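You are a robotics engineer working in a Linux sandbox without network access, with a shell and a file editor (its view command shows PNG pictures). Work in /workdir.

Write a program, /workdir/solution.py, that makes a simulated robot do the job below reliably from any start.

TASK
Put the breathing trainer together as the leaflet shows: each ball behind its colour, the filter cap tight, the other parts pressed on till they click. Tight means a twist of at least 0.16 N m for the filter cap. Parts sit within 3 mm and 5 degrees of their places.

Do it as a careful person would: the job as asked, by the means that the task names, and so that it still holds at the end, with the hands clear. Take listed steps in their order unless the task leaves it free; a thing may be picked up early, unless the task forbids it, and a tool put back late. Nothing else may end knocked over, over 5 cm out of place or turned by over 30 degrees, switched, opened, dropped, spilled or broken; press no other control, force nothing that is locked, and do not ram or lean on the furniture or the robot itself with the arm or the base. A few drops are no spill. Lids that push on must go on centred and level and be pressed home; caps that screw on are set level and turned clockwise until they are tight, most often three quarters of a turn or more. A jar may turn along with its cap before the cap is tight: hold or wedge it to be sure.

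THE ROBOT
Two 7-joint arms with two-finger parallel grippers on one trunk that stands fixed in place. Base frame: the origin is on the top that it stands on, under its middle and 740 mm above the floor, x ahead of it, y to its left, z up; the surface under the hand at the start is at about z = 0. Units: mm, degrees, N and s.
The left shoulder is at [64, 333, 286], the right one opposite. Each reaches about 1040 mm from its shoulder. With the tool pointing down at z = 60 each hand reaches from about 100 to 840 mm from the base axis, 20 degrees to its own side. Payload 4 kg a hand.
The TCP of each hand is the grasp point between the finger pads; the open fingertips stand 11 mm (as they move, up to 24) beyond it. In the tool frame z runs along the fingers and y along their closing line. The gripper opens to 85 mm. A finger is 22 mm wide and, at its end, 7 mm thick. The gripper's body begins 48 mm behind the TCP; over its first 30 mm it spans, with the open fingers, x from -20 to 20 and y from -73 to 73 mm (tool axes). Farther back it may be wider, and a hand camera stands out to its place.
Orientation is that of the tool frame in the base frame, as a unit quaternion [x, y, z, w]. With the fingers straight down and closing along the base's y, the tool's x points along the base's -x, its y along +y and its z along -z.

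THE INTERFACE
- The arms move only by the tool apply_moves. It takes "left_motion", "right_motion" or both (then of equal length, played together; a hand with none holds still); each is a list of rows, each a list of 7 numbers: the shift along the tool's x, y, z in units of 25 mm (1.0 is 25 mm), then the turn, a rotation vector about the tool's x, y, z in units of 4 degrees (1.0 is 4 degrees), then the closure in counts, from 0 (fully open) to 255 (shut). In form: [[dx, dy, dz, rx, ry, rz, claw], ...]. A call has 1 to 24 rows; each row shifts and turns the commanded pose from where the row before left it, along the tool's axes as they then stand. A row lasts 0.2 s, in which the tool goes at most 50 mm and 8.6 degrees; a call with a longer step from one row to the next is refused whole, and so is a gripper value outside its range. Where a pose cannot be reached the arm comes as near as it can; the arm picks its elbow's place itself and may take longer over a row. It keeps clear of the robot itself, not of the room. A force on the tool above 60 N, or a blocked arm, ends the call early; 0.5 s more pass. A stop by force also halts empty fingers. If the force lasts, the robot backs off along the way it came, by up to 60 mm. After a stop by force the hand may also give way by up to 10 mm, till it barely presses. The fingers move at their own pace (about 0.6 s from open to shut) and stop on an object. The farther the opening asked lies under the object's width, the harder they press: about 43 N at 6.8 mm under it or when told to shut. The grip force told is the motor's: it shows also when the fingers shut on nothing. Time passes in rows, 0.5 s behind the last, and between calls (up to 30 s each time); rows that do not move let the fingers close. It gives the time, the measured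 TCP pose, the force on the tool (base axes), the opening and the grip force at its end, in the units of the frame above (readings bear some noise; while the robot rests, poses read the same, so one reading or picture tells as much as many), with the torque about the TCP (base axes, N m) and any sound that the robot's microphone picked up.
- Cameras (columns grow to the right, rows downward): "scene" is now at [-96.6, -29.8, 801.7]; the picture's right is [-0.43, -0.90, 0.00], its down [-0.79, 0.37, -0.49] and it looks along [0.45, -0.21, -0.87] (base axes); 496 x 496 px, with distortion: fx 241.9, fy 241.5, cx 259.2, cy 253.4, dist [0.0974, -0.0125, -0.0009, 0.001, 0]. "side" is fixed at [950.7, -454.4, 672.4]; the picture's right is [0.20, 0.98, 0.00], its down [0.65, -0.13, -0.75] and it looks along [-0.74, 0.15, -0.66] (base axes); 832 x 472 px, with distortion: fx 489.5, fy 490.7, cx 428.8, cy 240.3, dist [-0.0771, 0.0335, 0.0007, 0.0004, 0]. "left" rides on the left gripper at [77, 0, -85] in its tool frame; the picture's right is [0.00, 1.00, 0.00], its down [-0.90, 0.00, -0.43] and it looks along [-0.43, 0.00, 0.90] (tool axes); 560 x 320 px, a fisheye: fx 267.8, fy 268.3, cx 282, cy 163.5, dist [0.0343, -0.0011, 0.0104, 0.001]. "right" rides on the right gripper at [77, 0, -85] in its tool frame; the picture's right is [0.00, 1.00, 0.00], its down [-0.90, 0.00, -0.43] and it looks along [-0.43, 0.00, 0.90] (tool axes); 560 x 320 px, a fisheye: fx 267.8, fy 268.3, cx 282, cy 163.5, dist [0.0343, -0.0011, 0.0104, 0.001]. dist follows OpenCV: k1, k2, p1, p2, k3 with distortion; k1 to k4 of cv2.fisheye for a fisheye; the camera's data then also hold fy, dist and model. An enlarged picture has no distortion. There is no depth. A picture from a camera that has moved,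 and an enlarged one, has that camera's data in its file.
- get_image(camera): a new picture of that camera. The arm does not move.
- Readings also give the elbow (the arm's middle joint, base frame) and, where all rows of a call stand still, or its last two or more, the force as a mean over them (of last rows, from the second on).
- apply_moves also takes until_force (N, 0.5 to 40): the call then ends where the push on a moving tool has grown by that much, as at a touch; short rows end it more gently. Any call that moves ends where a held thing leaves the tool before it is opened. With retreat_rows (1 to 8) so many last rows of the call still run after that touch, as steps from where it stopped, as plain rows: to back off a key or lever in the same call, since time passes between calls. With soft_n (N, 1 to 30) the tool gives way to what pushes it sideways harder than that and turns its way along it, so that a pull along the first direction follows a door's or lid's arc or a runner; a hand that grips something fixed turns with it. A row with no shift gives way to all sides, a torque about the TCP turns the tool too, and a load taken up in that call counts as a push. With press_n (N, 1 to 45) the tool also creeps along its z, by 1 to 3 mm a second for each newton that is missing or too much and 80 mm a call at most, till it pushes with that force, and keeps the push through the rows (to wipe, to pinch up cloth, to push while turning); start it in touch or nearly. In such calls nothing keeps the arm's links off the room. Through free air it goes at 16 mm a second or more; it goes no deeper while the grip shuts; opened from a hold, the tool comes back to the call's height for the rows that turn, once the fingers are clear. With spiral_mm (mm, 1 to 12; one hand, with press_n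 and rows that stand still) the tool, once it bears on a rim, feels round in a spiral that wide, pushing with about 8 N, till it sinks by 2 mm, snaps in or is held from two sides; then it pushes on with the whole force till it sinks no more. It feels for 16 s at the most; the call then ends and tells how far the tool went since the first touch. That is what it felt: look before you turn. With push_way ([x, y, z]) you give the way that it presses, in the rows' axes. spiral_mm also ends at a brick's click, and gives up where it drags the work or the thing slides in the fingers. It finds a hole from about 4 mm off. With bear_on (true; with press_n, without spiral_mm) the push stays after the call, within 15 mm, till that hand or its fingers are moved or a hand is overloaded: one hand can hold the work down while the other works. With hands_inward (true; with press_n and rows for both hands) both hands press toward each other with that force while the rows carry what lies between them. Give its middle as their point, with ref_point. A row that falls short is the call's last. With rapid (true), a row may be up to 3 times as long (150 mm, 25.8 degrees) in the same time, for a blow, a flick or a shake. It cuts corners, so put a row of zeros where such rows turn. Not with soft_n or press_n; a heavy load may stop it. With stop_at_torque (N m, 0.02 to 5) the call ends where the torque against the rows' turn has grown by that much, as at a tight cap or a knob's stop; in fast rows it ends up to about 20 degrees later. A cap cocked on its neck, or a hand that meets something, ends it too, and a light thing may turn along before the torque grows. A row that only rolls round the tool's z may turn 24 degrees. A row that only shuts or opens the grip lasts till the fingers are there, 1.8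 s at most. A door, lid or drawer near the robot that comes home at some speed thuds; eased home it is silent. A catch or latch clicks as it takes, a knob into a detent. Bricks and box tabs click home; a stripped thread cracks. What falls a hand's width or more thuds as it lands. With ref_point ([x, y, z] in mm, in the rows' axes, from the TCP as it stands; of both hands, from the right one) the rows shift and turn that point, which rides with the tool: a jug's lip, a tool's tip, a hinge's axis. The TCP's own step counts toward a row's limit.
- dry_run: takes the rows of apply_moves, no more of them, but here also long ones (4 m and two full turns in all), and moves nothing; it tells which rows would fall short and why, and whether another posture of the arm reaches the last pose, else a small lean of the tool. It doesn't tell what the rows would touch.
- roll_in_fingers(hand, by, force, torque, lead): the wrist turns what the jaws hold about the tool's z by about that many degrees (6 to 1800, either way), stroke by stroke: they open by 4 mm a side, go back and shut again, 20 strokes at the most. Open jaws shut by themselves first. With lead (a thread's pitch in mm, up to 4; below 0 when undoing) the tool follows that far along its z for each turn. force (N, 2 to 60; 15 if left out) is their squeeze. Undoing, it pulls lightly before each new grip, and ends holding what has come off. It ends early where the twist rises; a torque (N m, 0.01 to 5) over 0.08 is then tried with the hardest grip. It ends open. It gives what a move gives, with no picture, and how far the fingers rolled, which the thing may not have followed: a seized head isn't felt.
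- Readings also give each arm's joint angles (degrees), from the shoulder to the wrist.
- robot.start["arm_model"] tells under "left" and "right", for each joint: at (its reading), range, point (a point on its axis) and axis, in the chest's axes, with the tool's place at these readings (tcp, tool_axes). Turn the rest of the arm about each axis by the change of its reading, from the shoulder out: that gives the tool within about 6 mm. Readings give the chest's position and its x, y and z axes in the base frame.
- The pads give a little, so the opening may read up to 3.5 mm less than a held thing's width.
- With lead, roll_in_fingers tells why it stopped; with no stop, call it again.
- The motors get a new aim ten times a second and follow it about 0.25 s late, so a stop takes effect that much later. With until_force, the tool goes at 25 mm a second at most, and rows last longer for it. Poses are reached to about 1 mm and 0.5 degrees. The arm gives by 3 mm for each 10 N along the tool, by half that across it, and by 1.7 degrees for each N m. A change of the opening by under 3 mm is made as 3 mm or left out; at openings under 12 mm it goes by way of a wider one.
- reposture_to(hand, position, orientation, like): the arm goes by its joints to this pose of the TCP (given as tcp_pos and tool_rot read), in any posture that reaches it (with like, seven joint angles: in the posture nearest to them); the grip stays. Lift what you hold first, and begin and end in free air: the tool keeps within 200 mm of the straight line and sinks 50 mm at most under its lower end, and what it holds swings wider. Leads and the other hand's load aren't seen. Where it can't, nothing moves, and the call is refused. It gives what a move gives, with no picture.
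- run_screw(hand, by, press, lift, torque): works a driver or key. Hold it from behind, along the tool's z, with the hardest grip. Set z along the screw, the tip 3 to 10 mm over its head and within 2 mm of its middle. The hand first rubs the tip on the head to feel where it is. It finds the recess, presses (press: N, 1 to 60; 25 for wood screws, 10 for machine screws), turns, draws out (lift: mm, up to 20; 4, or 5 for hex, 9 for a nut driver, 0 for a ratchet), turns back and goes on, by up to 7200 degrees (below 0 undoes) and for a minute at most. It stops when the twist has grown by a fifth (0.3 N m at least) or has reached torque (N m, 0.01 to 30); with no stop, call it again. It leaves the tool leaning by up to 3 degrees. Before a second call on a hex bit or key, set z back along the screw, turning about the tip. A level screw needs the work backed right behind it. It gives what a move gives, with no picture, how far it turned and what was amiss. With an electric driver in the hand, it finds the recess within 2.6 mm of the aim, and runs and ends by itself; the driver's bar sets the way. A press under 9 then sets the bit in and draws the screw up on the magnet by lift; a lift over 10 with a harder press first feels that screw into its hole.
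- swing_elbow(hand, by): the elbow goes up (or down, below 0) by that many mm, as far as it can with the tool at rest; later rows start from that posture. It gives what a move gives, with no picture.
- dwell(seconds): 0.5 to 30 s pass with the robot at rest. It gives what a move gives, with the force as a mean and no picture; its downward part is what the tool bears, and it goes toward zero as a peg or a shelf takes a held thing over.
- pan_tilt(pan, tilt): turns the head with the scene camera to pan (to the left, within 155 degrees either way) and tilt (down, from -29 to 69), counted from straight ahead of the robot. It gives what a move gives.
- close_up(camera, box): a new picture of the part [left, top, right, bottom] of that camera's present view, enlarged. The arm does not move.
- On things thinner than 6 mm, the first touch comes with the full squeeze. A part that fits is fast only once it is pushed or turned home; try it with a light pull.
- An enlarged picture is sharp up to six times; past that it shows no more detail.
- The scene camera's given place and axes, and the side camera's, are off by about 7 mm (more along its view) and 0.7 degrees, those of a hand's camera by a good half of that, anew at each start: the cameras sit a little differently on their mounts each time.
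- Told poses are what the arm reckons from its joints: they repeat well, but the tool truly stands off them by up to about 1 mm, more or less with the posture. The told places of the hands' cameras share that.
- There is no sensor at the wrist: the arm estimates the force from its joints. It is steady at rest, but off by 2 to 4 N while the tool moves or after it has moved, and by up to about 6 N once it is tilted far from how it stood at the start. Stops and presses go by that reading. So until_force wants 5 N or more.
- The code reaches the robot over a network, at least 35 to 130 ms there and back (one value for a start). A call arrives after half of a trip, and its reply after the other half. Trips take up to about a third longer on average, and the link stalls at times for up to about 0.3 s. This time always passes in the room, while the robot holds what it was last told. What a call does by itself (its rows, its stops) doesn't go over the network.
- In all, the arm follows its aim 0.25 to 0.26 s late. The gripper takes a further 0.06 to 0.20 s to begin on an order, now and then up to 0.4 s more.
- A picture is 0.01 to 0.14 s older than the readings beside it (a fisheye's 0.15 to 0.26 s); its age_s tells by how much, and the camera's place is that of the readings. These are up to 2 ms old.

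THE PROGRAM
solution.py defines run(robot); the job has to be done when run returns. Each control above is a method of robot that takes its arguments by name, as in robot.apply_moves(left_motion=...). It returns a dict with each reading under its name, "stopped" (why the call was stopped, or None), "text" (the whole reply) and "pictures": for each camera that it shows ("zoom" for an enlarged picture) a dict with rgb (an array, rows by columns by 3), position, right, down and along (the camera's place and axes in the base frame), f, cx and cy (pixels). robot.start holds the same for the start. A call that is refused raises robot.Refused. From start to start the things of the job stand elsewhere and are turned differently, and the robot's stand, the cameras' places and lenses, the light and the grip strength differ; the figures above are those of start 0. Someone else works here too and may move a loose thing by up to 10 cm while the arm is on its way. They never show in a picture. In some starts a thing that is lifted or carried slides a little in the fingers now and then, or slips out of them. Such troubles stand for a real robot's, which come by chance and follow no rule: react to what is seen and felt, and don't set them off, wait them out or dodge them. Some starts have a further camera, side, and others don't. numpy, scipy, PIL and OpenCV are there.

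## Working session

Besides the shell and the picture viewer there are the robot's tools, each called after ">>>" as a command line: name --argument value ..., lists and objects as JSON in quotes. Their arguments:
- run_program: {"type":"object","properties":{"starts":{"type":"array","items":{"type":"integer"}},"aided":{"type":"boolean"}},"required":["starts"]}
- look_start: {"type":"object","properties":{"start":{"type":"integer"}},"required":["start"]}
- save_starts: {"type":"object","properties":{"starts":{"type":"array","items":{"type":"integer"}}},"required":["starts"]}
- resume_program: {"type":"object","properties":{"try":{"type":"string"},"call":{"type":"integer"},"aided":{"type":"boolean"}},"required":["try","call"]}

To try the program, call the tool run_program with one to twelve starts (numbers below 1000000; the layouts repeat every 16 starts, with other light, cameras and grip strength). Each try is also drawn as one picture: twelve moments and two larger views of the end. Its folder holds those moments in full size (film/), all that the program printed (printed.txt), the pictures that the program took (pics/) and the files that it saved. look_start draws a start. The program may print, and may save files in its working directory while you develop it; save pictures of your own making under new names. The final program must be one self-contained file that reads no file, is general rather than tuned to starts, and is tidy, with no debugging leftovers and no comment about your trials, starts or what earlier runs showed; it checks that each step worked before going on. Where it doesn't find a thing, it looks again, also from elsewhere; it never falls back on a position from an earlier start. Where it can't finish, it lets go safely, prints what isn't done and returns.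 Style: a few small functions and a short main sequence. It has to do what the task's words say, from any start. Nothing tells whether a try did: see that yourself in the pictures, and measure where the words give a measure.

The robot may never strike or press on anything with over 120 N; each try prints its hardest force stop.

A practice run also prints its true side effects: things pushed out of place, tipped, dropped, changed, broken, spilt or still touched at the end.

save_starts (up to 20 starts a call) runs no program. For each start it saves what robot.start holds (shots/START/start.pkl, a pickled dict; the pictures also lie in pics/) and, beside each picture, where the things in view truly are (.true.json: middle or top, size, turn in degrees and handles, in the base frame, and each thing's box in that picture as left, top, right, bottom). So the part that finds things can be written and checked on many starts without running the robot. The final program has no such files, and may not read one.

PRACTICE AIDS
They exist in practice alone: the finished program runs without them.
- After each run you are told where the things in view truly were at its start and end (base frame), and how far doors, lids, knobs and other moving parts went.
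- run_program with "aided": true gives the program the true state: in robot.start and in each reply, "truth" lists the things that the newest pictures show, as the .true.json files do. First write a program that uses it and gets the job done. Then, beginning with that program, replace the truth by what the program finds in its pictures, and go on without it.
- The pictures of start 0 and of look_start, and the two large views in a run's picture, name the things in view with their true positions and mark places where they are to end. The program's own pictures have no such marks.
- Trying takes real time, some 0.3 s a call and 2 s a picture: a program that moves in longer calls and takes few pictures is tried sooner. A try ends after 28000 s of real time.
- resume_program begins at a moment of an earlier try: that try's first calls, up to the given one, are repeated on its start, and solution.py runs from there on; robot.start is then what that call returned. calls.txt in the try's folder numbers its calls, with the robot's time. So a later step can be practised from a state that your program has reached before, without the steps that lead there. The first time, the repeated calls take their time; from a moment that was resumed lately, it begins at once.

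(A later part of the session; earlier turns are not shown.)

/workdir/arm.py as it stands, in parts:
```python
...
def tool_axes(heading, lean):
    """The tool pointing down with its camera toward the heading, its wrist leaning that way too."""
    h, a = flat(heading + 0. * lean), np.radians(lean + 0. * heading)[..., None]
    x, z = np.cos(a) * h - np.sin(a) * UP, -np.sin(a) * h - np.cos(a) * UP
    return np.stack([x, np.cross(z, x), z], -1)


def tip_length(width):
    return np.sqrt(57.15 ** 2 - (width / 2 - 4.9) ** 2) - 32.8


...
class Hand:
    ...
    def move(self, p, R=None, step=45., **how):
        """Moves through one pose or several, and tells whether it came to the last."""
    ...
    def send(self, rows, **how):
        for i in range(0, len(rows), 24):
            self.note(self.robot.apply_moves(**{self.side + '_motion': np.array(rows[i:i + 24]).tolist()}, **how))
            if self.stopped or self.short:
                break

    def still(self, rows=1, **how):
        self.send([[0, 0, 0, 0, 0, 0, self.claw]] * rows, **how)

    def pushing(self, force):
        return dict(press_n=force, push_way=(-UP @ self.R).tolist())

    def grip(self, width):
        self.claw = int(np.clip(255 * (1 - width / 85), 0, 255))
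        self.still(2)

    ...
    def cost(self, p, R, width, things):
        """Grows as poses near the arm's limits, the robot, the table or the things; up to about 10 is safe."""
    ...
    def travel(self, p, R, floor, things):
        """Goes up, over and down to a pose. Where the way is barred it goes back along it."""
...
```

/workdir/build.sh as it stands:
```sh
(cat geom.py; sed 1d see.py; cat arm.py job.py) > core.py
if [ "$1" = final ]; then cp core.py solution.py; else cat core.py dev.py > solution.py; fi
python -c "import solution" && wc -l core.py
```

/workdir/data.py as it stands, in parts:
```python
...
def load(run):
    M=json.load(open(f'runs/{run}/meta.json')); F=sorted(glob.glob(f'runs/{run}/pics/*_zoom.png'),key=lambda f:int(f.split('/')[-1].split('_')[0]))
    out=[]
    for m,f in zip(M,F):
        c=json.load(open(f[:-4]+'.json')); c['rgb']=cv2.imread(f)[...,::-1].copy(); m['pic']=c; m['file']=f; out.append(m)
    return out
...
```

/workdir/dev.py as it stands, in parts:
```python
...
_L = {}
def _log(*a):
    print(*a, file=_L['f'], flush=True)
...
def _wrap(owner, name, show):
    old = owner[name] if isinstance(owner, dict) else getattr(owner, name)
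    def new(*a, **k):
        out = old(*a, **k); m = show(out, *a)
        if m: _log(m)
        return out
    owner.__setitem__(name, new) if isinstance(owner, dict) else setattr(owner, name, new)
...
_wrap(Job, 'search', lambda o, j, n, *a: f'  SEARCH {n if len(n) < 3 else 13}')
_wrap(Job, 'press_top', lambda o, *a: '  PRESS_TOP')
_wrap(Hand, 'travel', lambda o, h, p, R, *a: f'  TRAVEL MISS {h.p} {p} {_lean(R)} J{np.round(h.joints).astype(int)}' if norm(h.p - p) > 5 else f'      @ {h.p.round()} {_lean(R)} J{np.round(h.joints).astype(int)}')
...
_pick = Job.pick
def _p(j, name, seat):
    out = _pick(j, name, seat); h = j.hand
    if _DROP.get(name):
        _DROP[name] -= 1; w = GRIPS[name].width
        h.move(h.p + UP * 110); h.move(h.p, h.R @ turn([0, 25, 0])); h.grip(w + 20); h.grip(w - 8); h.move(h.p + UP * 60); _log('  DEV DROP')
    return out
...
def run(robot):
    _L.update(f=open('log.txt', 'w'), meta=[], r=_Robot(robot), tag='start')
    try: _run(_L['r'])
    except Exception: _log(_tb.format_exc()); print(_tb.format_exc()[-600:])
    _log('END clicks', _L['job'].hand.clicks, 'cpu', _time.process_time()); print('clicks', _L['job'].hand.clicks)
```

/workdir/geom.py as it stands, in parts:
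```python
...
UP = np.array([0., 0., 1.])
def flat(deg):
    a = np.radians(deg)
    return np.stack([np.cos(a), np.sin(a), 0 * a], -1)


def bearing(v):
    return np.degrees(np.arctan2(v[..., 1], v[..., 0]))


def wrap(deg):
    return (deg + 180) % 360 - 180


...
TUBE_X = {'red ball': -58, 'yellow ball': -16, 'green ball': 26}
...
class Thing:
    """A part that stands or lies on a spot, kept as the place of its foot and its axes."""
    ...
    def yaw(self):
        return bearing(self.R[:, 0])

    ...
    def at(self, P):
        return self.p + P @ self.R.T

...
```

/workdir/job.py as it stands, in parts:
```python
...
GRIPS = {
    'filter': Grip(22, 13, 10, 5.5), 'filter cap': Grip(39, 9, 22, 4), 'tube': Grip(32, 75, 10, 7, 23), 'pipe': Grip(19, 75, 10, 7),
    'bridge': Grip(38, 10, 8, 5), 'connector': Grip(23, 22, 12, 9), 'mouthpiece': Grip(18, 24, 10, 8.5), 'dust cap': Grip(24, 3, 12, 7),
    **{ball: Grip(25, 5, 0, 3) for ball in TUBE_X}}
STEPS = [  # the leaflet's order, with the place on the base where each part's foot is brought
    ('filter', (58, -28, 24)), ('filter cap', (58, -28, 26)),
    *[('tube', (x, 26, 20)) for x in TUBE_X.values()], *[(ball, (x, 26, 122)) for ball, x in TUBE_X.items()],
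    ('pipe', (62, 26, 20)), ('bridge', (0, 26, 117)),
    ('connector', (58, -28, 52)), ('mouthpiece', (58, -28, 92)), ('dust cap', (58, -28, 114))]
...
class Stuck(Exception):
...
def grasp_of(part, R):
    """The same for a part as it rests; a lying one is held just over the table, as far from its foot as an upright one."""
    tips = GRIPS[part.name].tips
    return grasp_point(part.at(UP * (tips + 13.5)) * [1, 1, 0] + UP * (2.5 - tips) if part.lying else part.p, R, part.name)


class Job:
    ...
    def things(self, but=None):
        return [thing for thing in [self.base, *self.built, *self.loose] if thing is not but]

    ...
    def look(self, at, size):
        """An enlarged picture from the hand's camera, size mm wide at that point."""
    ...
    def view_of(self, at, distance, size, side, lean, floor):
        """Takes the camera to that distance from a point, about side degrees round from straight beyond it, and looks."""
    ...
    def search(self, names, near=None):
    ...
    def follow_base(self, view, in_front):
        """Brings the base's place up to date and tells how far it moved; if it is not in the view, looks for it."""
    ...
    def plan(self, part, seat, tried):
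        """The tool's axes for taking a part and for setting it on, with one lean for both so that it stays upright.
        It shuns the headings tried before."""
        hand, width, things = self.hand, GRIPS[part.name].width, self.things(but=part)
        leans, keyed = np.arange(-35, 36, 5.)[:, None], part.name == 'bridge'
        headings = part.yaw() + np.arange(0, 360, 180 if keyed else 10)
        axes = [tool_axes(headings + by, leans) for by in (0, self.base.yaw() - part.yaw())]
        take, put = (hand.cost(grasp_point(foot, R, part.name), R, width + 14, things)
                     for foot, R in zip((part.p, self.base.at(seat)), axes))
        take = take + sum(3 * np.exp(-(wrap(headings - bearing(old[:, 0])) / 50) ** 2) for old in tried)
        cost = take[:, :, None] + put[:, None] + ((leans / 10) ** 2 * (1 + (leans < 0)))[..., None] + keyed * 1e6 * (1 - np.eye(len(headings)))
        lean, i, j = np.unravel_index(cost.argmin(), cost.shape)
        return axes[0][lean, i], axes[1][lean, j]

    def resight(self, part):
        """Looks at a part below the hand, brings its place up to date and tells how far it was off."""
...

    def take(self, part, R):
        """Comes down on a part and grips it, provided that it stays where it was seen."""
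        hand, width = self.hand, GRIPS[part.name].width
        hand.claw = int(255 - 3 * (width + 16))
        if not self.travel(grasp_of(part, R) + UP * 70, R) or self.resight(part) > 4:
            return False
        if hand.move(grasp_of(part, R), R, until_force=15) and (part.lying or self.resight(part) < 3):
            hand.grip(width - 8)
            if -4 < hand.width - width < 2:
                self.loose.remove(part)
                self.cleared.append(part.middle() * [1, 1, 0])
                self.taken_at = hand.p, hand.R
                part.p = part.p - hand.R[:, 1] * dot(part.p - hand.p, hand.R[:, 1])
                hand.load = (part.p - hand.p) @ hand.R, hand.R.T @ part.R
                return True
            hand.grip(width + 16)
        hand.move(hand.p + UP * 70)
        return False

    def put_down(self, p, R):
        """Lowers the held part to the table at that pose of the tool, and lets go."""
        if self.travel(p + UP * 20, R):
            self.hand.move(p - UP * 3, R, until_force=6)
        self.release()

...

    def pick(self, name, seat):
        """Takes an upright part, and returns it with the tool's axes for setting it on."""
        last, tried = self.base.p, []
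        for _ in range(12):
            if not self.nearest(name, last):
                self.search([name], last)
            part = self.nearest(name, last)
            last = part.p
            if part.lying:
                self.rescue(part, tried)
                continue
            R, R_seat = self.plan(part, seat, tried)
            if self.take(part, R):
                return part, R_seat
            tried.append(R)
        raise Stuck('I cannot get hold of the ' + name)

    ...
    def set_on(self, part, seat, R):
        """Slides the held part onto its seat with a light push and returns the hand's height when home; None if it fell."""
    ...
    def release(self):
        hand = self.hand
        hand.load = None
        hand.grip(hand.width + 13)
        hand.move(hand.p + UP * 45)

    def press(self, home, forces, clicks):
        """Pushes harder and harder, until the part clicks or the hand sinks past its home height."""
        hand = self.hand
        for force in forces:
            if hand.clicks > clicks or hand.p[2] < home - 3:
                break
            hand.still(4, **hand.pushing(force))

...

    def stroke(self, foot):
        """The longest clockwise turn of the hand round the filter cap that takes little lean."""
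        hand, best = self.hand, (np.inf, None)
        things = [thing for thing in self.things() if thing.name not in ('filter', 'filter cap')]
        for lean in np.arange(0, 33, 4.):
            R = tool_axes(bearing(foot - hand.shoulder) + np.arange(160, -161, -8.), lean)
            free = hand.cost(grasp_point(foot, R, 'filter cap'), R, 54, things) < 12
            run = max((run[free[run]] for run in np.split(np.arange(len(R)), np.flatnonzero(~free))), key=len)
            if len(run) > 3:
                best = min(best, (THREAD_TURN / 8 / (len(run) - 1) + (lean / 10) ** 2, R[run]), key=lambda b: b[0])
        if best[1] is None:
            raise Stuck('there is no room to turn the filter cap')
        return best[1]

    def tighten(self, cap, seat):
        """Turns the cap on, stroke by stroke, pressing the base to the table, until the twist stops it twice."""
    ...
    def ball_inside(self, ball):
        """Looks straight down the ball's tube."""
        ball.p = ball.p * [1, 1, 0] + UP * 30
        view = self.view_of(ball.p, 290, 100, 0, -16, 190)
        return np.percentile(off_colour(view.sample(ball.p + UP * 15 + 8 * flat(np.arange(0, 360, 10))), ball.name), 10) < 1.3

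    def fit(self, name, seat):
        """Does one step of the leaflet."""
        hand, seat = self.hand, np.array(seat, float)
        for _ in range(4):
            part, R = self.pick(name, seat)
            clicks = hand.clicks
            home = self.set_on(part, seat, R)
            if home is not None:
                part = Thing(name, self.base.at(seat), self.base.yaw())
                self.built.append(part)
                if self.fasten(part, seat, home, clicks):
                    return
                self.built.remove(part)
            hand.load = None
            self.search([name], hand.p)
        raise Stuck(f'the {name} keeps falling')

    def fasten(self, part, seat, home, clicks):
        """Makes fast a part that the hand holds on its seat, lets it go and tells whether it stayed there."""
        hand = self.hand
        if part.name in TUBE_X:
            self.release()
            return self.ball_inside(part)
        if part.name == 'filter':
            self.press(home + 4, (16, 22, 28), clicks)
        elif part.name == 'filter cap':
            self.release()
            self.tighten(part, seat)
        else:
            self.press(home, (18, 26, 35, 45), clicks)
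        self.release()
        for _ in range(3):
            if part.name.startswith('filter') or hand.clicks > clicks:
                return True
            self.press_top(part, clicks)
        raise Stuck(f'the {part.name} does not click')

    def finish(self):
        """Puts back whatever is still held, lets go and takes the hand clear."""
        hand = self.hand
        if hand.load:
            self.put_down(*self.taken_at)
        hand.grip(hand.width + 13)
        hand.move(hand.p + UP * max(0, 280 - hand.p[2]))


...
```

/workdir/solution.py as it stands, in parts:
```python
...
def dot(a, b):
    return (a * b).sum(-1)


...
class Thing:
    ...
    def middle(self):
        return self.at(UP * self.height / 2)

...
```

```bash
cd /workdir && mkdir -p bak20 && cp geom.py see.py arm.py job.py dev.py bak20/ && python - <<'E'
a=open('arm.py').read()
a=a.replace("""    def grip(self, width):""","""    def push(self, force, spot):
        \"\"\"Presses down, and takes back the hand's sideways drift from a spot.\"\"\"
        back = (spot - self.p) * [1, 1, 0] @ self.R / 25
        self.send([[*shift, 0, 0, 0, self.claw] for shift in (back, 0 * back, 0 * back)], **self.pushing(force))

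    def grip(self, width):""")
open('arm.py','w').write(a)
s=open('job.py').read()
i,j=s.index("    def press(self, home"),s.index("    def stroke(self")
s=s[:i]+'''    def press(self, home, most, clicks):
        """Pushes harder and harder on one spot, until the part clicks or the hand sinks past its home height."""
        hand, spot = self.hand, self.hand.p
        for force in range(most, 15, -4)[::-1]:
            if hand.clicks > clicks or hand.p[2] < home - 3:
                break
            hand.push(force, spot)

    def over_top(self, part, opening, height):
        """The most upright pose with the fingertips at that height over a part's top."""
        headings, leans = np.meshgrid(part.yaw() + np.arange(0, 360, 10.), np.arange(0, 31, 3.))
        R = tool_axes(headings, leans)
        p = part.p + UP * (part.height + 6) - R[..., 2] * tip_length(opening) - R[..., 0] * leans[..., None].clip(0, 9)
        best = np.unravel_index((self.hand.cost(p, R, opening, self.things(but=part)) + (leans / 2) ** 2).argmin(), leans.shape)
        return p[best] + UP * (height - 6), R[best]

    def press_top(self, part, clicks):
        """Looks where a part has got to, and presses it home with the fingertips on its top."""
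        hand, opening = self.hand, GRIPS[part.name].top
        hand.grip(opening)
        if self.travel(*self.over_top(part, opening, 35)):
            self.follow_base(self.look(part.p / 2 + self.base.p / 2 + UP * 10, 320), [hand])
        if not self.travel(*self.over_top(part, opening, 10)):
            return
        hand.still(8, **hand.pushing(12))
        self.press(part.p[2] + part.height + tip_length(opening) - 8, 45, clicks)
        if hand.clicks <= clicks:
            hand.move(hand.p - UP * 3, step=1)
        hand.move(hand.p + UP * 55)

'''+s[j:]
i,j=s.index("    def fit(self"),s.index("    def finish(self")
s=s[:i]+'''    def fit(self, name, seat):
        """Does one step of the leaflet. A part that falls is sought, and one that does not click is taken off and set on anew."""
        hand, seat, tried = self.hand, np.array(seat, float), []
        for _ in range(5):
            part, R = self.pick(name, seat, tried)
            clicks = hand.clicks
            home = self.set_on(part, seat, R)
            if home is not None:
                part = Thing(name, self.base.at(seat), self.base.yaw())
                self.built.append(part)
                if self.fasten(part, seat, home, clicks):
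                    return
                self.built.remove(part)
            hand.load = None
            if home is None or name in TUBE_X:
                self.search([name], hand.p)
            else:
                self.loose.append(part)
                tried = [R]
        raise Stuck(f'the {name} does not stay on')

    def fasten(self, part, seat, home, clicks):
        """Makes fast a part that the hand holds on its seat, lets it go and tells whether that worked."""
        hand = self.hand
        if part.name in TUBE_X:
            self.release()
            return self.ball_inside(part)
        if part.name == 'filter cap':
            self.release()
            self.tighten(part, seat)
        elif part.name == 'filter':
            self.press(home + 4, 28, clicks)
        else:
            self.press(home, 45, clicks)
        self.release()
        for _ in range(2):
            if part.name.startswith('filter') or hand.clicks > clicks:
                return True
            self.press_top(part, clicks)
        return hand.clicks > clicks

'''+s[j:]
s=s.replace('''    def pick(self, name, seat):''','''    def pick(self, name, seat, tried):''').replace("        last, tried = self.base.p, []\n","        last = self.base.p\n")
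s=s.replace("take = take + sum(3 * np.exp(-(wrap(headings - bearing(old[:, 0])) / 50) ** 2) for old in tried)",
 "take = take + sum(3 * near ** 2 + near for old in tried for near in [flat(headings) @ flat(bearing(old[:, 0]))])")
open('job.py','w').write(s)
d=open('dev.py').read()
d=d.replace("def _p(j, name, seat):\n    out = _pick(j, name, seat)","def _p(j, name, seat, tried):\n    out = _pick(j, name, seat, tried)")
d=d.replace("    _log('END clicks'","""    with suppress(Exception):
        j = _L['job']; _L['tag'] = 'end'; j.view_of(j.base.p + UP * 60, 330, 260, 0, -5, 190)
        print('tilts', [(t['name'], t['tilt']) for t in _L['truth'] if t['tilt'] and 'ball' not in t['name'] and t['name'] != 'leaflet'])
    _log('END clicks'""")
open('dev.py','w').write(d)
E
sh build.sh; grep -a "mount" runs/020_start42/log.txt | tail -1
cat > exp4.py <<'E'


_go = run
def _run(robot):
    j = Job(robot); j.hand = h = Hand(robot, 'right'); j.mount = np.array(MOUNT)
    j.base = Thing('base', np.array([245.1, -278.7, .4]), -67.6)
    for name, seat in STEPS[:11]:
        seat = np.array(seat, float)
        if name in TUBE_X: seat[2] = 30
        if name == 'filter cap': seat[2] = 20
        j.built.append(Thing(name, j.base.at(seat), j.base.yaw()))
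    j.loose = [Thing('dust cap', np.array([330, -640, 0.])), Thing('leaflet', np.array([393., -83, 133]) - Thing('leaflet', UP * 0, -44).at(np.array([0, 148.5, 0])), -44)]
    h.claw = int(255 * (1 - 31 / 85))
    name, seat = STEPS[11]
    part = Thing(name, j.base.at(np.array(seat, float)), j.base.yaw()); R = h.R
    j.built.append(part); j.press_top(part, 0); j.built.remove(part)
    if not h.clicks:
        j.loose.append(part)
        old = Job.pick
        Job.pick = lambda j, n, s, t: old(j, n, s, t or [R] * (n == name))
        j.fit(name, seat)
    j.fit(*STEPS[12]); j.finish()
E
python - <<'E'
import json
m=json.load(open('/workdir/runs/020_start42/meta.json'))[-1]['mount']
open('/workdir/solution.py','a').write(open('/workdir/exp4.py').read().replace('MOUNT',str(m)))
E
```

```text
1011 core.py
      #192 t412.1 [ 244.3 -343.7   53.6] w 38.7 45.2 F [-0.2 -0.4  0.5] Tz -0.09 press_n=20 stop_at_torque=0.3 stopped in row 3 (right hand): the torque grew by the amount asked; the commanded pose is now the measured one
```

>>> resume_program --try "020_start42" --call 416 --aided true

```text
start 42: the program ran to its end; ended at 764 s after 7 calls; force stops 0; side effects: none; picture: runs/025_start42/film.png
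truly, at the start (base frame, mm): trainer base middle [250.0, -280.0, 17.0], turned -71.0 degrees; red ball middle [56.0, -211.0, 22.0], turned 37.0 degrees; yellow ball middle [-4.0, -131.0, 22.0], turned 37.0 degrees; green ball middle [26.0, -171.0, 22.0], turned 37.0 degrees; air filter middle [294.0, -486.0, 12.0], turned 24.0 degrees; clear tube middle [194.0, -101.0, 53.0], turned -29.0 degrees; clear tube middle [147.0, -164.0, 53.0], turned -62.0 degrees; clear tube middle [120.0, 11.0, 53.0], turned -74.0 degrees; air pipe middle [384.0, -357.0, 53.0], turned -69.0 degrees; top bridge middle [587.0, -443.0, 11.0], turned -5.0 degrees; filter cap middle [440.0, -460.0, 22.0], turned 57.0 degrees; ribbed connector middle [454.0, -382.0, 25.0], turned -39.0 degrees; mouthpiece middle [226.0, -532.0, 17.0], turned -45.0 degrees; dust cap middle [330.0, -640.0, 8.0], turned -44.0 degrees; leaflet middle [393.0, -83.0, 133.0], turned -44.0 degrees
truly, at the end (base frame, mm): trainer base middle [245.0, -280.0, 17.0], turned -67.0 degrees; red ball middle [247.0, -217.0, 43.0], turned 18.0 degrees; yellow ball middle [264.0, -254.0, 43.0], turned -159.0 degrees; green ball middle [280.0, -293.0, 43.0], turned -160.0 degrees; clear tube middle [263.0, -255.0, 73.0], turned -136.0 degrees; clear tube middle [247.0, -216.0, 73.0], turned -96.0 degrees; clear tube middle [279.0, -294.0, 73.0], turned -132.0 degrees; air pipe middle [293.0, -327.0, 73.0], turned -142.0 degrees; top bridge middle [269.0, -270.0, 128.0], turned -68.0 degrees; filter cap middle [243.0, -344.0, 42.0], turned 90.0 degrees; ribbed connector middle [243.0, -344.0, 77.0], turned -7.0 degrees; mouthpiece middle [245.0, -343.0, 112.0], turned 30.0 degrees; dust cap middle [330.0, -640.0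, 8.0], turned -44.0 degrees; leaflet middle [393.0, -83.0, 133.0], turned -44.0 degrees; ball rest middle [26.0, -170.0, 6.0], turned -54.0 degrees
olution.py", line 1120, in _run
    j.built.append(part); j.press_top(part, 0); j.built.remove(part)
                          ~~~~~~~~~~~^^^^^^^^^
  File "solution.py", line 1046, in new
    out = old(*a, **k); m = show(out, *a)
  File "solution.py", line 886, in press_top
    self.follow_base(self.look(part.p / 2 + self.base.p / 2 + UP * 10, 320), [hand])
                     ~~~~~~~~~^^^^^^^^^^^^^^^^^^^^^^^^^^^^^^^^^^^^^^^^^^^^^
  File "solution.py", line 591, in look
    camera = self.robot.start['pictures'][hand.side]
             ~~~~~~~~~~~~~~~~~~~~~~~~~~~~^^^^^^^^^^^
KeyError: 'right'

clicks 0
```

```bash
cd /workdir && ls runs/020_start42/pics | head -5; python - <<'E'
import json,glob
f=sorted(glob.glob('/workdir/runs/020_start42/pics/*right.json'))[0]; c=json.load(open(f)); print(c)
s=open('/workdir/exp4.py').read()
s=s.replace("    j = Job(robot);", "    robot.start['pictures'] = {'right': dict(cx=%r, cy=%r, f=%r, rgb=np.zeros((320, 560, 3)))}\n    j = Job(robot);"%(c['cx'],c['cy'],c['f']))
m=json.load(open('/workdir/runs/020_start42/meta.json'))[-1]['mount']
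open('/workdir/exp4.py','w').write(s.replace('MOUNT',str(m)))
E
sh build.sh; cat exp4.py >> solution.py; python -c "
from PIL import Image; import glob; print(Image.open(sorted(glob.glob('/workdir/runs/020_start42/pics/*right.png'))[0]).size)"
```

```text
000_left.json
000_left.png
000_right.json
000_right.png
000_scene.json
{'position': [88.0, -652.7, 404.9], 'right': [0.0004, 1.0, 0.0012], 'down': [0.9034, -0.0008, 0.4289], 'along': [0.4289, 0.0009, -0.9034], 'f': 267.8, 'cx': 282.0, 'cy': 163.5, 'fy': 268.3, 'dist': [0.0343, -0.0011, 0.0104, 0.001], 'model': 'fisheye', 'age_s': 0.255}
1011 core.py
(560, 320)
```

>>> resume_program --try "020_start42" --call 416 --aided true

```text
start 42: the program ran to its end; ended at 809 s after 42 calls; force stops 0; side effects: none; picture: runs/026_start42/film.png
truly, at the start (base frame, mm): trainer base middle [250.0, -280.0, 17.0], turned -71.0 degrees; red ball middle [56.0, -211.0, 22.0], turned 37.0 degrees; yellow ball middle [-4.0, -131.0, 22.0], turned 37.0 degrees; green ball middle [26.0, -171.0, 22.0], turned 37.0 degrees; air filter middle [294.0, -486.0, 12.0], turned 24.0 degrees; clear tube middle [194.0, -101.0, 53.0], turned -29.0 degrees; clear tube middle [147.0, -164.0, 53.0], turned -62.0 degrees; clear tube middle [120.0, 11.0, 53.0], turned -74.0 degrees; air pipe middle [384.0, -357.0, 53.0], turned -69.0 degrees; top bridge middle [587.0, -443.0, 11.0], turned -5.0 degrees; filter cap middle [440.0, -460.0, 22.0], turned 57.0 degrees; ribbed connector middle [454.0, -382.0, 25.0], turned -39.0 degrees; mouthpiece middle [226.0, -532.0, 17.0], turned -45.0 degrees; dust cap middle [330.0, -640.0, 8.0], turned -44.0 degrees; leaflet middle [393.0, -83.0, 133.0], turned -44.0 degrees
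truly, at the end (base frame, mm): trainer base middle [246.0, -280.0, 17.0], turned -67.0 degrees; red ball middle [247.0, -217.0, 43.0], turned 18.0 degrees; yellow ball middle [264.0, -254.0, 43.0], turned -159.0 degrees; green ball middle [281.0, -293.0, 43.0], turned -159.0 degrees; clear tube middle [264.0, -255.0, 73.0], turned -136.0 degrees; clear tube middle [248.0, -216.0, 73.0], turned -96.0 degrees; clear tube middle [280.0, -294.0, 73.0], turned -132.0 degrees; air pipe middle [294.0, -327.0, 73.0], turned -142.0 degrees; top bridge middle [270.0, -270.0, 128.0], turned -68.0 degrees; filter cap middle [243.0, -344.0, 42.0], turned 90.0 degrees; ribbed connector middle [243.0, -344.0, 77.0], turned -7.0 degrees; mouthpiece middle [243.0, -344.0, 109.0], turned 30.0 degrees; dust cap middle [244.0, -344.0, 122.0], turned 29.0 degrees; leaflet middle [393.0, -83.0, 133.0], turned -44.0 degrees; ball rest middle [26.0, -170.0, 6.0], turned -54.0 degrees
tilts []
clicks 2
```

```bash
cd /workdir && cut -c1-180 runs/026_start42/log.txt
```

```text
      @ [ 241. -342.  186.] H-68 L0 J[ -7  -7  -3 138   0  49 -63]
    #5 conf base 0.84 q0.48 [ 244.9 -279.     0.1] -67.0 err[-0.1  1.   0.1] tilt0
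      @ [ 241. -343.  161.] H-67 L0 J[ -7  -4  -2 142   0  42 -62]
      #8 t763.1 [ 241.6 -343.1  153.4] w 0.0 46.9 F [-0.8 -0.2 10.7] Tz -0.11 press_n=12
      #9 t764.3 [ 241.7 -343.2  153.3] w 0.0 47.0 F [-1.8 -0.2 16.3] Tz -0.12 press_n=17
      #10 t765.4 [ 241.7 -343.1  153.2] w 0.0 46.9 F [-2.1 -1.3 22. ] Tz -0.12 press_n=21
      #11 t766.6 [ 242.  -343.2  153.1] w 0.0 46.7 F [-3.6 -0.4 25.1] Tz -0.12 press_n=25
      #12 t767.7 [ 241.9 -343.4  153. ] w 0.0 46.9 F [-2.8  0.  30.2] Tz -0.15 press_n=29
      #13 t768.9 [ 241.7 -343.1  152.9] w 0.0 46.9 F [-2.5 -0.8 32.8] Tz -0.15 press_n=33
      #14 t770.0 [ 241.7 -343.5  152.6] w 0.0 46.7 F [-3.7 -0.5 36.1] Tz -0.15 press_n=37
      #15 t771.4 [ 241.7 -343.3  152.3] w 0.0 47.1 F [-4.7  0.1 39.5] Tz -0.05 press_n=41
      #16 t772.6 [ 241.3 -343.2  152.3] w 0.0 47.3 F [-5.1 -0.8 45.2] Tz 0.01 press_n=45
      #18 t774.7 [ 239.9 -342.3  189.5] w 0.0 45.9 F [ 1.1 -0.5 -1.8] Tz -0.02 heard: snap
  PRESS_TOP
== dust cap #18 cpu 1
  plan dust cap H-50 L10 -> H23 L10 cost 0.0
      @ [ 330. -643.   98.] H-50 L10 J[-51  36  -2  99   1  55  -1]
    #22 conf dust cap 0.96 q0.89 [ 329.9 -639.1    0. ] 0.0 err[-0.1  0.9 -0.5] tilt0
      #23 t784.6 [ 331.5 -641.4   28.5] w 40.0 0.2 F [ 0.2 -0.2  1.2] Tz 0.05 until_force=15
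    #25 conf dust cap 0.96 q0.84 [ 329.4 -638.6    0. ] 0.0 err[-0.6  1.4 -0.5] tilt0
      @ [ 245. -341.  185.] H23 L10 J[-26   2 -28 132   5  56  17]
    inhand8 dust cap q0.77 fwd -0.0 side -0.4 z 0.6 pitch -1.5 err[-1.6 -0.2 -0.7] tilt1
    inhand2 dust cap q0.68 fwd 0.1 side -0.3 z 0.2 pitch -0.4 err[-1.8 -0.3 -1.1] tilt1
    #30 conf base 0.91 q0.46 [ 245.3 -279.3    0.1] -67.3 err[-0.7  0.7  0.1] tilt0
  aim [ 245.5 -342.4  142.8]
      #32 t798.2 [ 246.2 -342.9  144.2] w 23.7 44.7 F [-0.3  0.3 10.8] Tz -0.07 press_n=12
      #33 t799.4 [ 246.3 -342.7  144. ] w 23.7 44.7 F [ 0.3  0.7 16.1] Tz -0.1 press_n=17
      #34 t800.5 [ 246.3 -342.8  142.9] w 23.7 44.7 F [-0.4  1.8 19.5] Tz -0.12 press_n=21 heard: snap
      @ [ 234. -283.  292.] H15 L-6 J[-26 -25 -22 125 -12  72  23]
END clicks 2 cpu 1.253521682
```

```bash
cd /workdir && sed -i 's/j.built.append(part); j.press_top(part, 0); j.built.remove(part)/pass/' exp4.py && sh build.sh && cat exp4.py >> solution.py
```

```text
1011 core.py
```

>>> resume_program --try "020_start42" --call 416 --aided true

```text
start 42: the program ran to its end; ended at 1095 s after 88 calls; force stops 0; side effects: none; picture: runs/027_start42/film.png
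truly, at the start (base frame, mm): trainer base middle [250.0, -280.0, 17.0], turned -71.0 degrees; red ball middle [56.0, -211.0, 22.0], turned 37.0 degrees; yellow ball middle [-4.0, -131.0, 22.0], turned 37.0 degrees; green ball middle [26.0, -171.0, 22.0], turned 37.0 degrees; air filter middle [294.0, -486.0, 12.0], turned 24.0 degrees; clear tube middle [194.0, -101.0, 53.0], turned -29.0 degrees; clear tube middle [147.0, -164.0, 53.0], turned -62.0 degrees; clear tube middle [120.0, 11.0, 53.0], turned -74.0 degrees; air pipe middle [384.0, -357.0, 53.0], turned -69.0 degrees; top bridge middle [587.0, -443.0, 11.0], turned -5.0 degrees; filter cap middle [440.0, -460.0, 22.0], turned 57.0 degrees; ribbed connector middle [454.0, -382.0, 25.0], turned -39.0 degrees; mouthpiece middle [226.0, -532.0, 17.0], turned -45.0 degrees; dust cap middle [330.0, -640.0, 8.0], turned -44.0 degrees; leaflet middle [393.0, -83.0, 133.0], turned -44.0 degrees
truly, at the end (base frame, mm): trainer base middle [245.0, -280.0, 17.0], turned -67.0 degrees; red ball middle [247.0, -217.0, 43.0], turned 18.0 degrees; yellow ball middle [264.0, -254.0, 43.0], turned -159.0 degrees; green ball middle [280.0, -293.0, 43.0], turned -160.0 degrees; clear tube middle [263.0, -255.0, 73.0], turned -136.0 degrees; clear tube middle [247.0, -216.0, 73.0], turned -96.0 degrees; clear tube middle [279.0, -294.0, 73.0], turned -132.0 degrees; air pipe middle [293.0, -327.0, 73.0], turned -142.0 degrees; top bridge middle [269.0, -270.0, 128.0], turned -68.0 degrees; filter cap middle [243.0, -344.0, 42.0], turned 90.0 degrees; ribbed connector middle [243.0, -344.0, 77.0], turned -7.0 degrees; mouthpiece middle [245.0, -343.0, 112.0], turned 30.0 degrees; dust cap middle [330.0, -640.0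, 8.0], turned -44.0 degrees; leaflet middle [393.0, -83.0, 133.0], turned -44.0 degrees; ball rest middle [26.0, -170.0, 6.0], turned -54.0 degrees
ution.py", line 1125, in <lambda>
    Job.pick = lambda j, n, s, t: old(j, n, s, t or [R] * (n == name))
                                  ~~~^^^^^^^^^^^^^^^^^^^^^^^^^^^^^^^^^
  File "solution.py", line 1082, in _p
    out = _pick(j, name, seat, tried); h = j.hand
  File "solution.py", line 787, in pick
    self.search([name], last)
    ~~~~~~~~~~~^^^^^^^^^^^^^^
  File "solution.py", line 1046, in new
    out = old(*a, **k); m = show(out, *a)
  File "solution.py", line 665, in search
    raise Stuck('I cannot find the ' + ' and the '.join(names))
<run_path>.Stuck: I cannot find the mouthpiece

tilts [('mouthpiece', 9)]
clicks 0
```

```bash
cd /workdir && cut -c1-180 runs/027_start42/log.txt
```

```text
== mouthpiece #0 cpu 0
  plan mouthpiece H-68 L10 -> H22 L10 cost 2.9
      @ [ 242. -345.  212.] H-68 L10 J[-10  -6   7 132  -8  60 -46]
    #4 conf mouthpiece -0.18 q0.27 [ 244.7 -340.1   92.4] -67.6 err[-0.3  2.9 -2.3] tilt9
  take mouthpiece lying False at [ 244.7 -340.1  109.7] H-68 L10 False
      @ [ 344. -343.  376.] H0 L9 J[ 0  2  3 92  0 94  3]
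    #8 cand mouthpiece 0.42 [ 394.4 -202.9    0. ] 0 err[149.4 140.1 -94.8] tilt9
    #8 cand mouthpiece LYING 0.32 [ 195.7 -352.3   14.1] -121 err[-64.   -0.4 -97.9] tilt9
      @ [ 242. -241.  376.] H90 L9 J[ 20 -12 -13 104   5  92  58]
    #12 cand mouthpiece 0.37 [ 367.6 -162.3    0. ] 0 err[122.6 180.7 -94.8] tilt9
    #12 cand mouthpiece LYING 0.40 [ 383.  -194.6   14.1] 52 err[151.6 137.7 -97.9] tilt9
      @ [ 314. -255.  377.] H60 L9 J[13 -2 -9 96  5 93 38]
    #16 cand mouthpiece LYING 0.40 [ 513.1 -292.7   14.1] -123 err[253.7  59.8 -97.9] tilt9
      @ [ 403. -329.  376.] H0 L9 J[ 3 10  4 83  0 96  1]
    #20 cand mouthpiece LYING 0.52 [ 326.3 -145.4   14.1] 67 err[ 97.1 190.8 -97.9] tilt9
      @ [ 243. -608.  376.] H-60 L9 J[-32  10  30  85  -4  96   3]
    #24 cand mouthpiece LYING 0.36 [ -24.3 -382.5   14.1] 73 err[-252.8  -44.6  -97.9] tilt9
      @ [ 310. -527.  376.] H15 L9 J[-20   5  14  90   6  92  48]
    #28 cand mouthpiece LYING 0.35 [ -42.4 -506.    14.1] 114 err[-271.7 -156.   -97.9] tilt9
      @ [186. -10. 377.] H90 L9 J[ 45  13 -33  82   9  96  12]
    #33 cand mouthpiece LYING 0.36 [38.2 25.8 14.1] -115 err[-222.4  376.   -97.9] tilt9
      @ [ 556. -405.  384.] H-30 L4 J[ -7  30   6  52  -4 102 -19]
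    #38 cand mouthpiece LYING 0.44 [ 430.5 -233.7   14.1] 37 err[195.8  95.5 -97.9] tilt9
      @ [ 230. -163.  376.] H-60 L9 J[ 21 -11  -9 104 -11  88 -89]
    #42 cand mouthpiece 0.41 [218.1 -36.2   0. ] 0 err[-26.9 306.8 -94.8] tilt9
    #42 cand mouthpiece LYING 0.38 [195.  -17.   14.1] 58 err[-35.3 316.9 -97.9] tilt9
      @ [ 395. -662.  376.] H-105 L9 J[-35  27  27  61 -19 101 -47]
    #46 cand mouthpiece LYING 0.46 [ 472.  -290.3   14.1] 156 err[233.9  68.5 -97.9] tilt9
      @ [ 442. -500.  376.] H60 L9 J[-23  16  -7  76  11  91  76]
      @ [ 450. -219.  377.] H-75 L9 J[ 11  13   2  80 -10  88 -83]
    #55 cand mouthpiece 0.31 [219.  -38.7   0. ] 0 err[-26.  304.3 -94.8] tilt9
    #55 cand mouthpiece LYING 0.53 [ 327.7 -149.5   14.1] 69 err[ 98.8 187.2 -97.9] tilt9
      @ [ 499. -494.  377.] H-105 L9 J[-16  23  17  66 -15  94 -74]
    #59 cand mouthpiece 0.32 [ 473.3 -284.5    0. ] 0 err[228.3  58.5 -94.8] tilt9
    #59 cand mouthpiece LYING 0.39 [ 325.5 -142.7   14.1] 74 err[ 97.1 195.5 -97.9] tilt9
      @ [ 534. -206.  376.] H-45 L9 J[ 10  29   0  56  -8 100 -56]
    #63 cand mouthpiece LYING 0.33 [ 431.  -232.3   14.1] -140 err[174.9 123.9 -97.9] tilt9
      @ [ -75. -150.  376.] H-165 L9 J[ 74 -14 -46 102  -2  90  76]
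    #69 cand mouthpiece 0.34 [216.1 -30.    0. ] 0 err[-28.9 313.  -94.8] tilt9
    #69 cand mouthpiece LYING 0.36 [-39.3 -23.4  14.1] -176 err[-285.6  336.8  -97.9] tilt9
      @ [ 58. -51. 376.] H45 L9 J[ 40   2 -45  93  -4  92 -40]
    #74 cand mouthpiece LYING 0.32 [ -96.8 -330.8   14.1] 1 err[-341.4   -5.   -97.9] tilt9
      @ [238.  28. 376.] H15 L9 J[ 36  20 -34  74   4  95 -54]
    #78 cand mouthpiece LYING 0.42 [39.5 22.  14.1] -123 err[-219.9  374.5  -97.9] tilt9
      @ [ 71.  89. 376.] H150 L9 J[ 58  29 -64  71  32 102  34]
    #83 cand mouthpiece LYING 0.33 [211.8 -27.2  14.1] -123 err[-47.6 325.2 -97.9] tilt9
Traceback (most recent call last):
  File "solution.py", line 1099, in run
    try: _run(_L['r'])
         ~~~~^^^^^^^^^
  File "solution.py", line 1126, in _run
    j.fit(name, seat)
    ~~~~~^^^^^^^^^^^^
  File "solution.py", line 1077, in _f
    _L['tag'] = name; _log(f"== {name} #{_L['r'].n} cpu {_time.process_time():.0f}"); _fit(j, name, seat)
                                                                                      ~~~~^^^^^^^^^^^^^^^
  File "solution.py", line 953, in fit
    part, R = self.pick(name, seat, tried)
              ~~~~~~~~~^^^^^^^^^^^^^^^^^^^
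  File "solution.py", line 1125, in <lambda>
    Job.pick = lambda j, n, s, t: old(j, n, s, t or [R] * (n == name))
                                  ~~~^^^^^^^^^^^^^^^^^^^^^^^^^^^^^^^^^
  File "solution.py", line 1082, in _p
    out = _pick(j, name, seat, tried); h = j.hand
  File "solution.py", line 787, in pick
    self.search([name], last)
    ~~~~~~~~~~~^^^^^^^^^^^^^^
  File "solution.py", line 1046, in new
    out = old(*a, **k); m = show(out, *a)
  File "solution.py", line 665, in search
    raise Stuck('I cannot find the ' + ' and the '.join(names))
<run_path>.Stuck: I cannot find the mouthpiece

      @ [ 234. -282.  293.] H15 L-6 J[-22 -24 -21 125 -11  72  21]
END clicks 0 cpu 207.34422779
```

```bash
cd /workdir && python - <<'E'
s=open('job.py').read()
i,j=s.index("    def take(self"),s.index("    def put_down(self")
s=s[:i]+'''    def seize(self, part):
        """Grips the part between the fingers, and tells whether it is as wide as it should be."""
        hand, width = self.hand, GRIPS[part.name].width
        hand.grip(width - 8)
        if not -4 < hand.width - width < 2:
            hand.grip(width + 16)
            return False
        self.taken_at = hand.p, hand.R
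        part.p = part.p - hand.R[:, 1] * dot(part.p - hand.p, hand.R[:, 1])
        hand.load = (part.p - hand.p) @ hand.R, hand.R.T @ part.R
        return True

    def take(self, part, R):
        """Comes down on a loose part and grips it, provided that it stays where it was seen."""
        hand = self.hand
        hand.claw = int(255 - 3 * (GRIPS[part.name].width + 16))
        if not self.travel(grasp_of(part, R) + UP * 70, R) or self.resight(part) > 4:
            return False
        if hand.move(grasp_of(part, R), R, until_force=15) and (part.lying or self.resight(part) < 3) and self.seize(part):
            self.loose.remove(part)
            self.cleared.append(part.middle() * [1, 1, 0])
            return True
        hand.move(hand.p + UP * 70)
        return False

    def retake(self, part, seat, R):
        """Grips a part again on its seat, from another side than R, and returns the tool's axes for setting it on."""
        hand, (R, R_seat) = self.hand, self.plan(part, seat, [R])
        hand.grip(GRIPS[part.name].width + 14)
        if self.travel(grasp_of(part, R) + UP * 45, R) and hand.move(grasp_of(part, R), R, until_force=15):
            self.seize(part)
        return R_seat

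'''+s[j:]
s=s.replace("    def pick(self, name, seat, tried):","    def pick(self, name, seat):").replace("        last = self.base.p\n","        last, tried = self.base.p, []\n")
i,j=s.index("    def fit(self"),s.index("    def fasten(self")
s=s[:i]+'''    def fit(self, name, seat):
        """Does one step of the leaflet. A part that does not click is taken off and set on anew; one that falls is sought."""
        hand, seat = self.hand, np.array(seat, float)
        for _ in range(5):
            if not hand.load:
                part, R = self.pick(name, seat)
            clicks = hand.clicks
            home = self.set_on(part, seat, R)
            if home is None:
                hand.load = None
            else:
                part = Thing(name, self.base.at(seat), self.base.yaw())
                self.built.append(part)
                if self.fasten(part, seat, home, clicks):
                    return
                self.built.remove(part)
                if name not in TUBE_X:
                    R = self.retake(part, seat, R)
            if not hand.load:
                self.search([name], hand.p)
        raise Stuck(f'the {name} does not stay on')

'''+s[j:]
open('job.py','w').write(s)
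d=open('dev.py').read()
d=d.replace("def _p(j, name, seat, tried):\n    out = _pick(j, name, seat, tried)","def _p(j, name, seat):\n    out = _pick(j, name, seat)")
d=d.replace("_wrap(Job, 'press_top'","_wrap(Job, 'retake', lambda o, j, *a: f'  RETAKE {j.hand.load is not None}')\n_wrap(Job, 'press_top'")
open('dev.py','w').write(d)
e=open('exp4.py').read()
i,j=e.index("    if not h.clicks:"),e.index("    j.fit(*STEPS[12])")
e=e[:i]+'''    old = Job.pick
    Job.pick = lambda j, n, s: (part, j.retake(part, s, R)) if n == name else old(j, n, s)
    j.fit(name, seat)
'''+e[j:]
open('exp4.py','w').write(e)
E
sh build.sh && cat exp4.py >> solution.py
```

```text
1026 core.py
```

>>> resume_program --try "020_start42" --call 416 --aided true

```text
start 42: the program ran to its end; ended at 947 s after 84 calls; force stops 0; side effects: none; picture: runs/028_start42/film.png
truly, at the start (base frame, mm): trainer base middle [250.0, -280.0, 17.0], turned -71.0 degrees; red ball middle [56.0, -211.0, 22.0], turned 37.0 degrees; yellow ball middle [-4.0, -131.0, 22.0], turned 37.0 degrees; green ball middle [26.0, -171.0, 22.0], turned 37.0 degrees; air filter middle [294.0, -486.0, 12.0], turned 24.0 degrees; clear tube middle [194.0, -101.0, 53.0], turned -29.0 degrees; clear tube middle [147.0, -164.0, 53.0], turned -62.0 degrees; clear tube middle [120.0, 11.0, 53.0], turned -74.0 degrees; air pipe middle [384.0, -357.0, 53.0], turned -69.0 degrees; top bridge middle [587.0, -443.0, 11.0], turned -5.0 degrees; filter cap middle [440.0, -460.0, 22.0], turned 57.0 degrees; ribbed connector middle [454.0, -382.0, 25.0], turned -39.0 degrees; mouthpiece middle [226.0, -532.0, 17.0], turned -45.0 degrees; dust cap middle [330.0, -640.0, 8.0], turned -44.0 degrees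; leaflet middle [393.0, -83.0, 133.0], turned -44.0 degrees
truly, at the end (base frame, mm): trainer base middle [266.0, -231.0, 17.0], turned -71.0 degrees; red ball middle [271.0, -166.0, 43.0], turned -41.0 degrees; yellow ball middle [284.0, -207.0, 43.0], turned 144.0 degrees; green ball middle [299.0, -246.0, 43.0], turned 142.0 degrees; clear tube middle [285.0, -207.0, 73.0], turned -139.0 degrees; clear tube middle [272.0, -167.0, 73.0], turned -100.0 degrees; clear tube middle [299.0, -247.0, 73.0], turned -135.0 degrees; air pipe middle [311.0, -281.0, 73.0], turned -145.0 degrees; top bridge middle [291.0, -222.0, 128.0], turned -71.0 degrees; filter cap middle [259.0, -294.0, 42.0], turned 87.0 degrees; ribbed connector middle [260.0, -294.0, 77.0], turned 12.0 degrees; mouthpiece middle [260.0, -294.0, 110.0], turned 122.0 degrees; dust cap middle [260.0, -294.0, 123.0], turned 16.0 degrees; leaflet middle [396.0, -79.0, 133.0], turned -44.0 degrees; ball rest middle [26.0, -170.0, 6.0], turned -54.0 degrees
tilts [('mouthpiece', 2), ('dust cap', 2)]
clicks 2
```

```bash
cd /workdir && cut -c1-180 runs/028_start42/log.txt
```

```text
== mouthpiece #0 cpu 0
  plan mouthpiece H-68 L10 -> H22 L10 cost 2.9
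      @ [ 242. -345.  187.] H-68 L10 J[ -9  -3   8 136  -9  54 -44]
      #4 t760.2 [ 242.1 -346.2  142.1] w 31.7 0.1 F [ 0.3 -0.8  1.1] Tz -0.06 until_force=15
  RETAKE True
      @ [ 244. -342.  182.] H22 L10 J[  3   1   2 133   4  55  18]
    inhand8 mouthpiece q0.57 fwd -1.4 side 0.0 z 2.2 pitch 3.6 err[-1.1 -0.3 -0.2] tilt3
    inhand2 mouthpiece q0.36 fwd 1.0 side -0.0 z 1.1 pitch 0.3 err[-2.5 -0.8 -1.2] tilt3
    #9 conf base -0.01 q0.15 [ 249.8 -277.3    0.3] -68.2 err[ 44.8  45.7 -22.7] tilt14
      @ [ 348. -251.  376.] H15 L9 J[10  5 -5 90  0 95  0]
      @ [ 224. -178.  377.] H105 L9 J[ 27  -9 -20 102   4  92  58]
      @ [ 314. -255.  376.] H60 L9 J[14 -1 -9 96  5 93 38]
    #21 cand base 0.32 [ 310.3 -354.8    0. ] -153 err[  19.3  -94.8 -203. ] tilt30
      @ [ 403. -330.  376.] H0 L9 J[ 3 11  4 83 -1 96  1]
      @ [185. -11. 376.] H90 L9 J[ 47  12 -31  82   8  96  12]
      @ [ 230. -163.  376.] H-60 L9 J[ 19 -11 -10 104 -11  87 -89]
      #36 t858.3 [ 449.8 -219.5  376.4] w 17.9 42.0 F [ 0.1  0.3 -0.8] Tz -0.05 heard: thud
      @ [ 450. -219.  376.] H-75 L9 J[  9  13   0  80  -9  88 -84]
    #39 cand base 0.31 [ 246.6 -267.3    0. ] 19 err[-20.4 -38.3  -0. ] tilt0
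      @ [ 244. -607.  377.] H-60 L9 J[-39   9  22  85  -3  96   1]
    #43 cand base 0.57 [ 267.8 -227.     0. ] 111 err[ 0.8  2.  -0. ] tilt0
  FIND_BASE
      @ [ 267. -289.  182.] H22 L10 J[  0   6 -14 129   3  56   6]
    inhand8 mouthpiece q0.53 fwd -1.9 side 0.1 z 0.9 pitch 3.6 err[-1.8 -0.9 -0.6] tilt3
    inhand2 mouthpiece q0.41 fwd 0.1 side -0.0 z 0.3 pitch 0.7 err[-2.9 -1.3 -1.1] tilt3
    #47 conf base 0.91 q0.49 [ 266.6 -229.1    0.2] -71.0 err[-0.4 -0.1  0.2] tilt0
  aim [ 263.3 -291.3  141.2]
      #49 t885.7 [ 263.9 -291.3  154.3] w 17.7 34.8 F [ 0.  -0.2 12.7] Tz -0.02 press_n=12
    inhand8 mouthpiece q0.54 fwd 0.2 side 0.2 z -0.2 pitch 0.3 err[-2.7 -1.2 -1.4] tilt2
    inhand2 mouthpiece q0.54 fwd 0.0 side 0.2 z -0.0 pitch 0.5 err[-2.5 -1.1 -1.2] tilt2
    #52 conf base 0.91 q0.50 [ 266.6 -229.3    0.2] -70.9 err[-0.4 -0.3  0.2] tilt0
  aim [ 263.4 -291.3  141.2]
      #54 t905.7 [ 263.3 -295.7  146.7] w 17.7 33.9 F [4.1 3.8 6.6] Tz -0.21 spiral_mm=4 press_n=16 the right tool went since the first touch: [-0.2, -4.4, -7.6]
      #55 t906.8 [ 263.4 -295.6  145.3] w 17.7 34.4 F [ 2.3  2.9 16. ] Tz -0.14 press_n=17
      #56 t908.0 [ 263.6 -295.8  144.7] w 17.7 34.4 F [ 1.8  2.5 21.8] Tz -0.19 press_n=21
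      #57 t909.1 [ 263.4 -296.1  144.2] w 17.7 33.8 F [ 2.4  3.4 24. ] Tz -0.12 press_n=25
      #58 t910.3 [ 263.6 -295.6  143.5] w 17.7 34.7 F [ 1.   3.5 28.2] Tz -0.12 press_n=29
      #59 t911.5 [ 263.6 -294.9  139.6] w 17.7 34.2 F [ 1.6  5.1 26.2] Tz 0.0 press_n=33 heard: snap
== dust cap #61 cpu 63
  plan dust cap H-50 L5 -> H9 L5 cost 0.0
      @ [ 331. -641.   97.] H-50 L5 J[-39  33  14 105 -10  48   9]
    #65 conf dust cap 0.95 q0.91 [ 330.1 -638.8    0. ] 0.0 err[ 0.1  1.2 -0.5] tilt0
      #66 t924.0 [ 331.4 -640.3   28.1] w 40.3 0.2 F [ 0.9 -1.2  0.3] Tz -0.13 until_force=15
    #68 conf dust cap 0.95 q0.86 [ 329.6 -639.     0. ] 0.0 err[-0.4  1.  -0.5] tilt0
      @ [ 261. -293.  185.] H9 L5 J[ -1   0 -10 133   0  52   0]
    inhand8 dust cap q0.82 fwd 0.5 side -0.2 z -0.3 pitch -0.4 err[-2.4 -0.3 -1. ] tilt0
    inhand2 dust cap q0.78 fwd 0.2 side -0.2 z 0.0 pitch 0.1 err[-2.1 -0.3 -0.7] tilt0
    #73 conf base 0.89 q0.55 [ 265.5 -230.6    0.3] -70.7 err[-0.5  0.4  0.3] tilt0
  aim [ 260.3 -294.4  142.9]
      #75 t937.2 [ 261.3 -294.3  144.5] w 23.7 40.2 F [ 0.4  0.6 12. ] Tz -0.01 press_n=12
      #76 t938.4 [ 261.  -293.9  143.2] w 23.7 40.7 F [-1.1  0.4 14.9] Tz -0.04 press_n=17 heard: snap
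      @ [ 255. -237.  293.] H30 L-6 J[  6 -16 -12 122  -5  68  14]
END clicks 2 cpu 63.976960268
```

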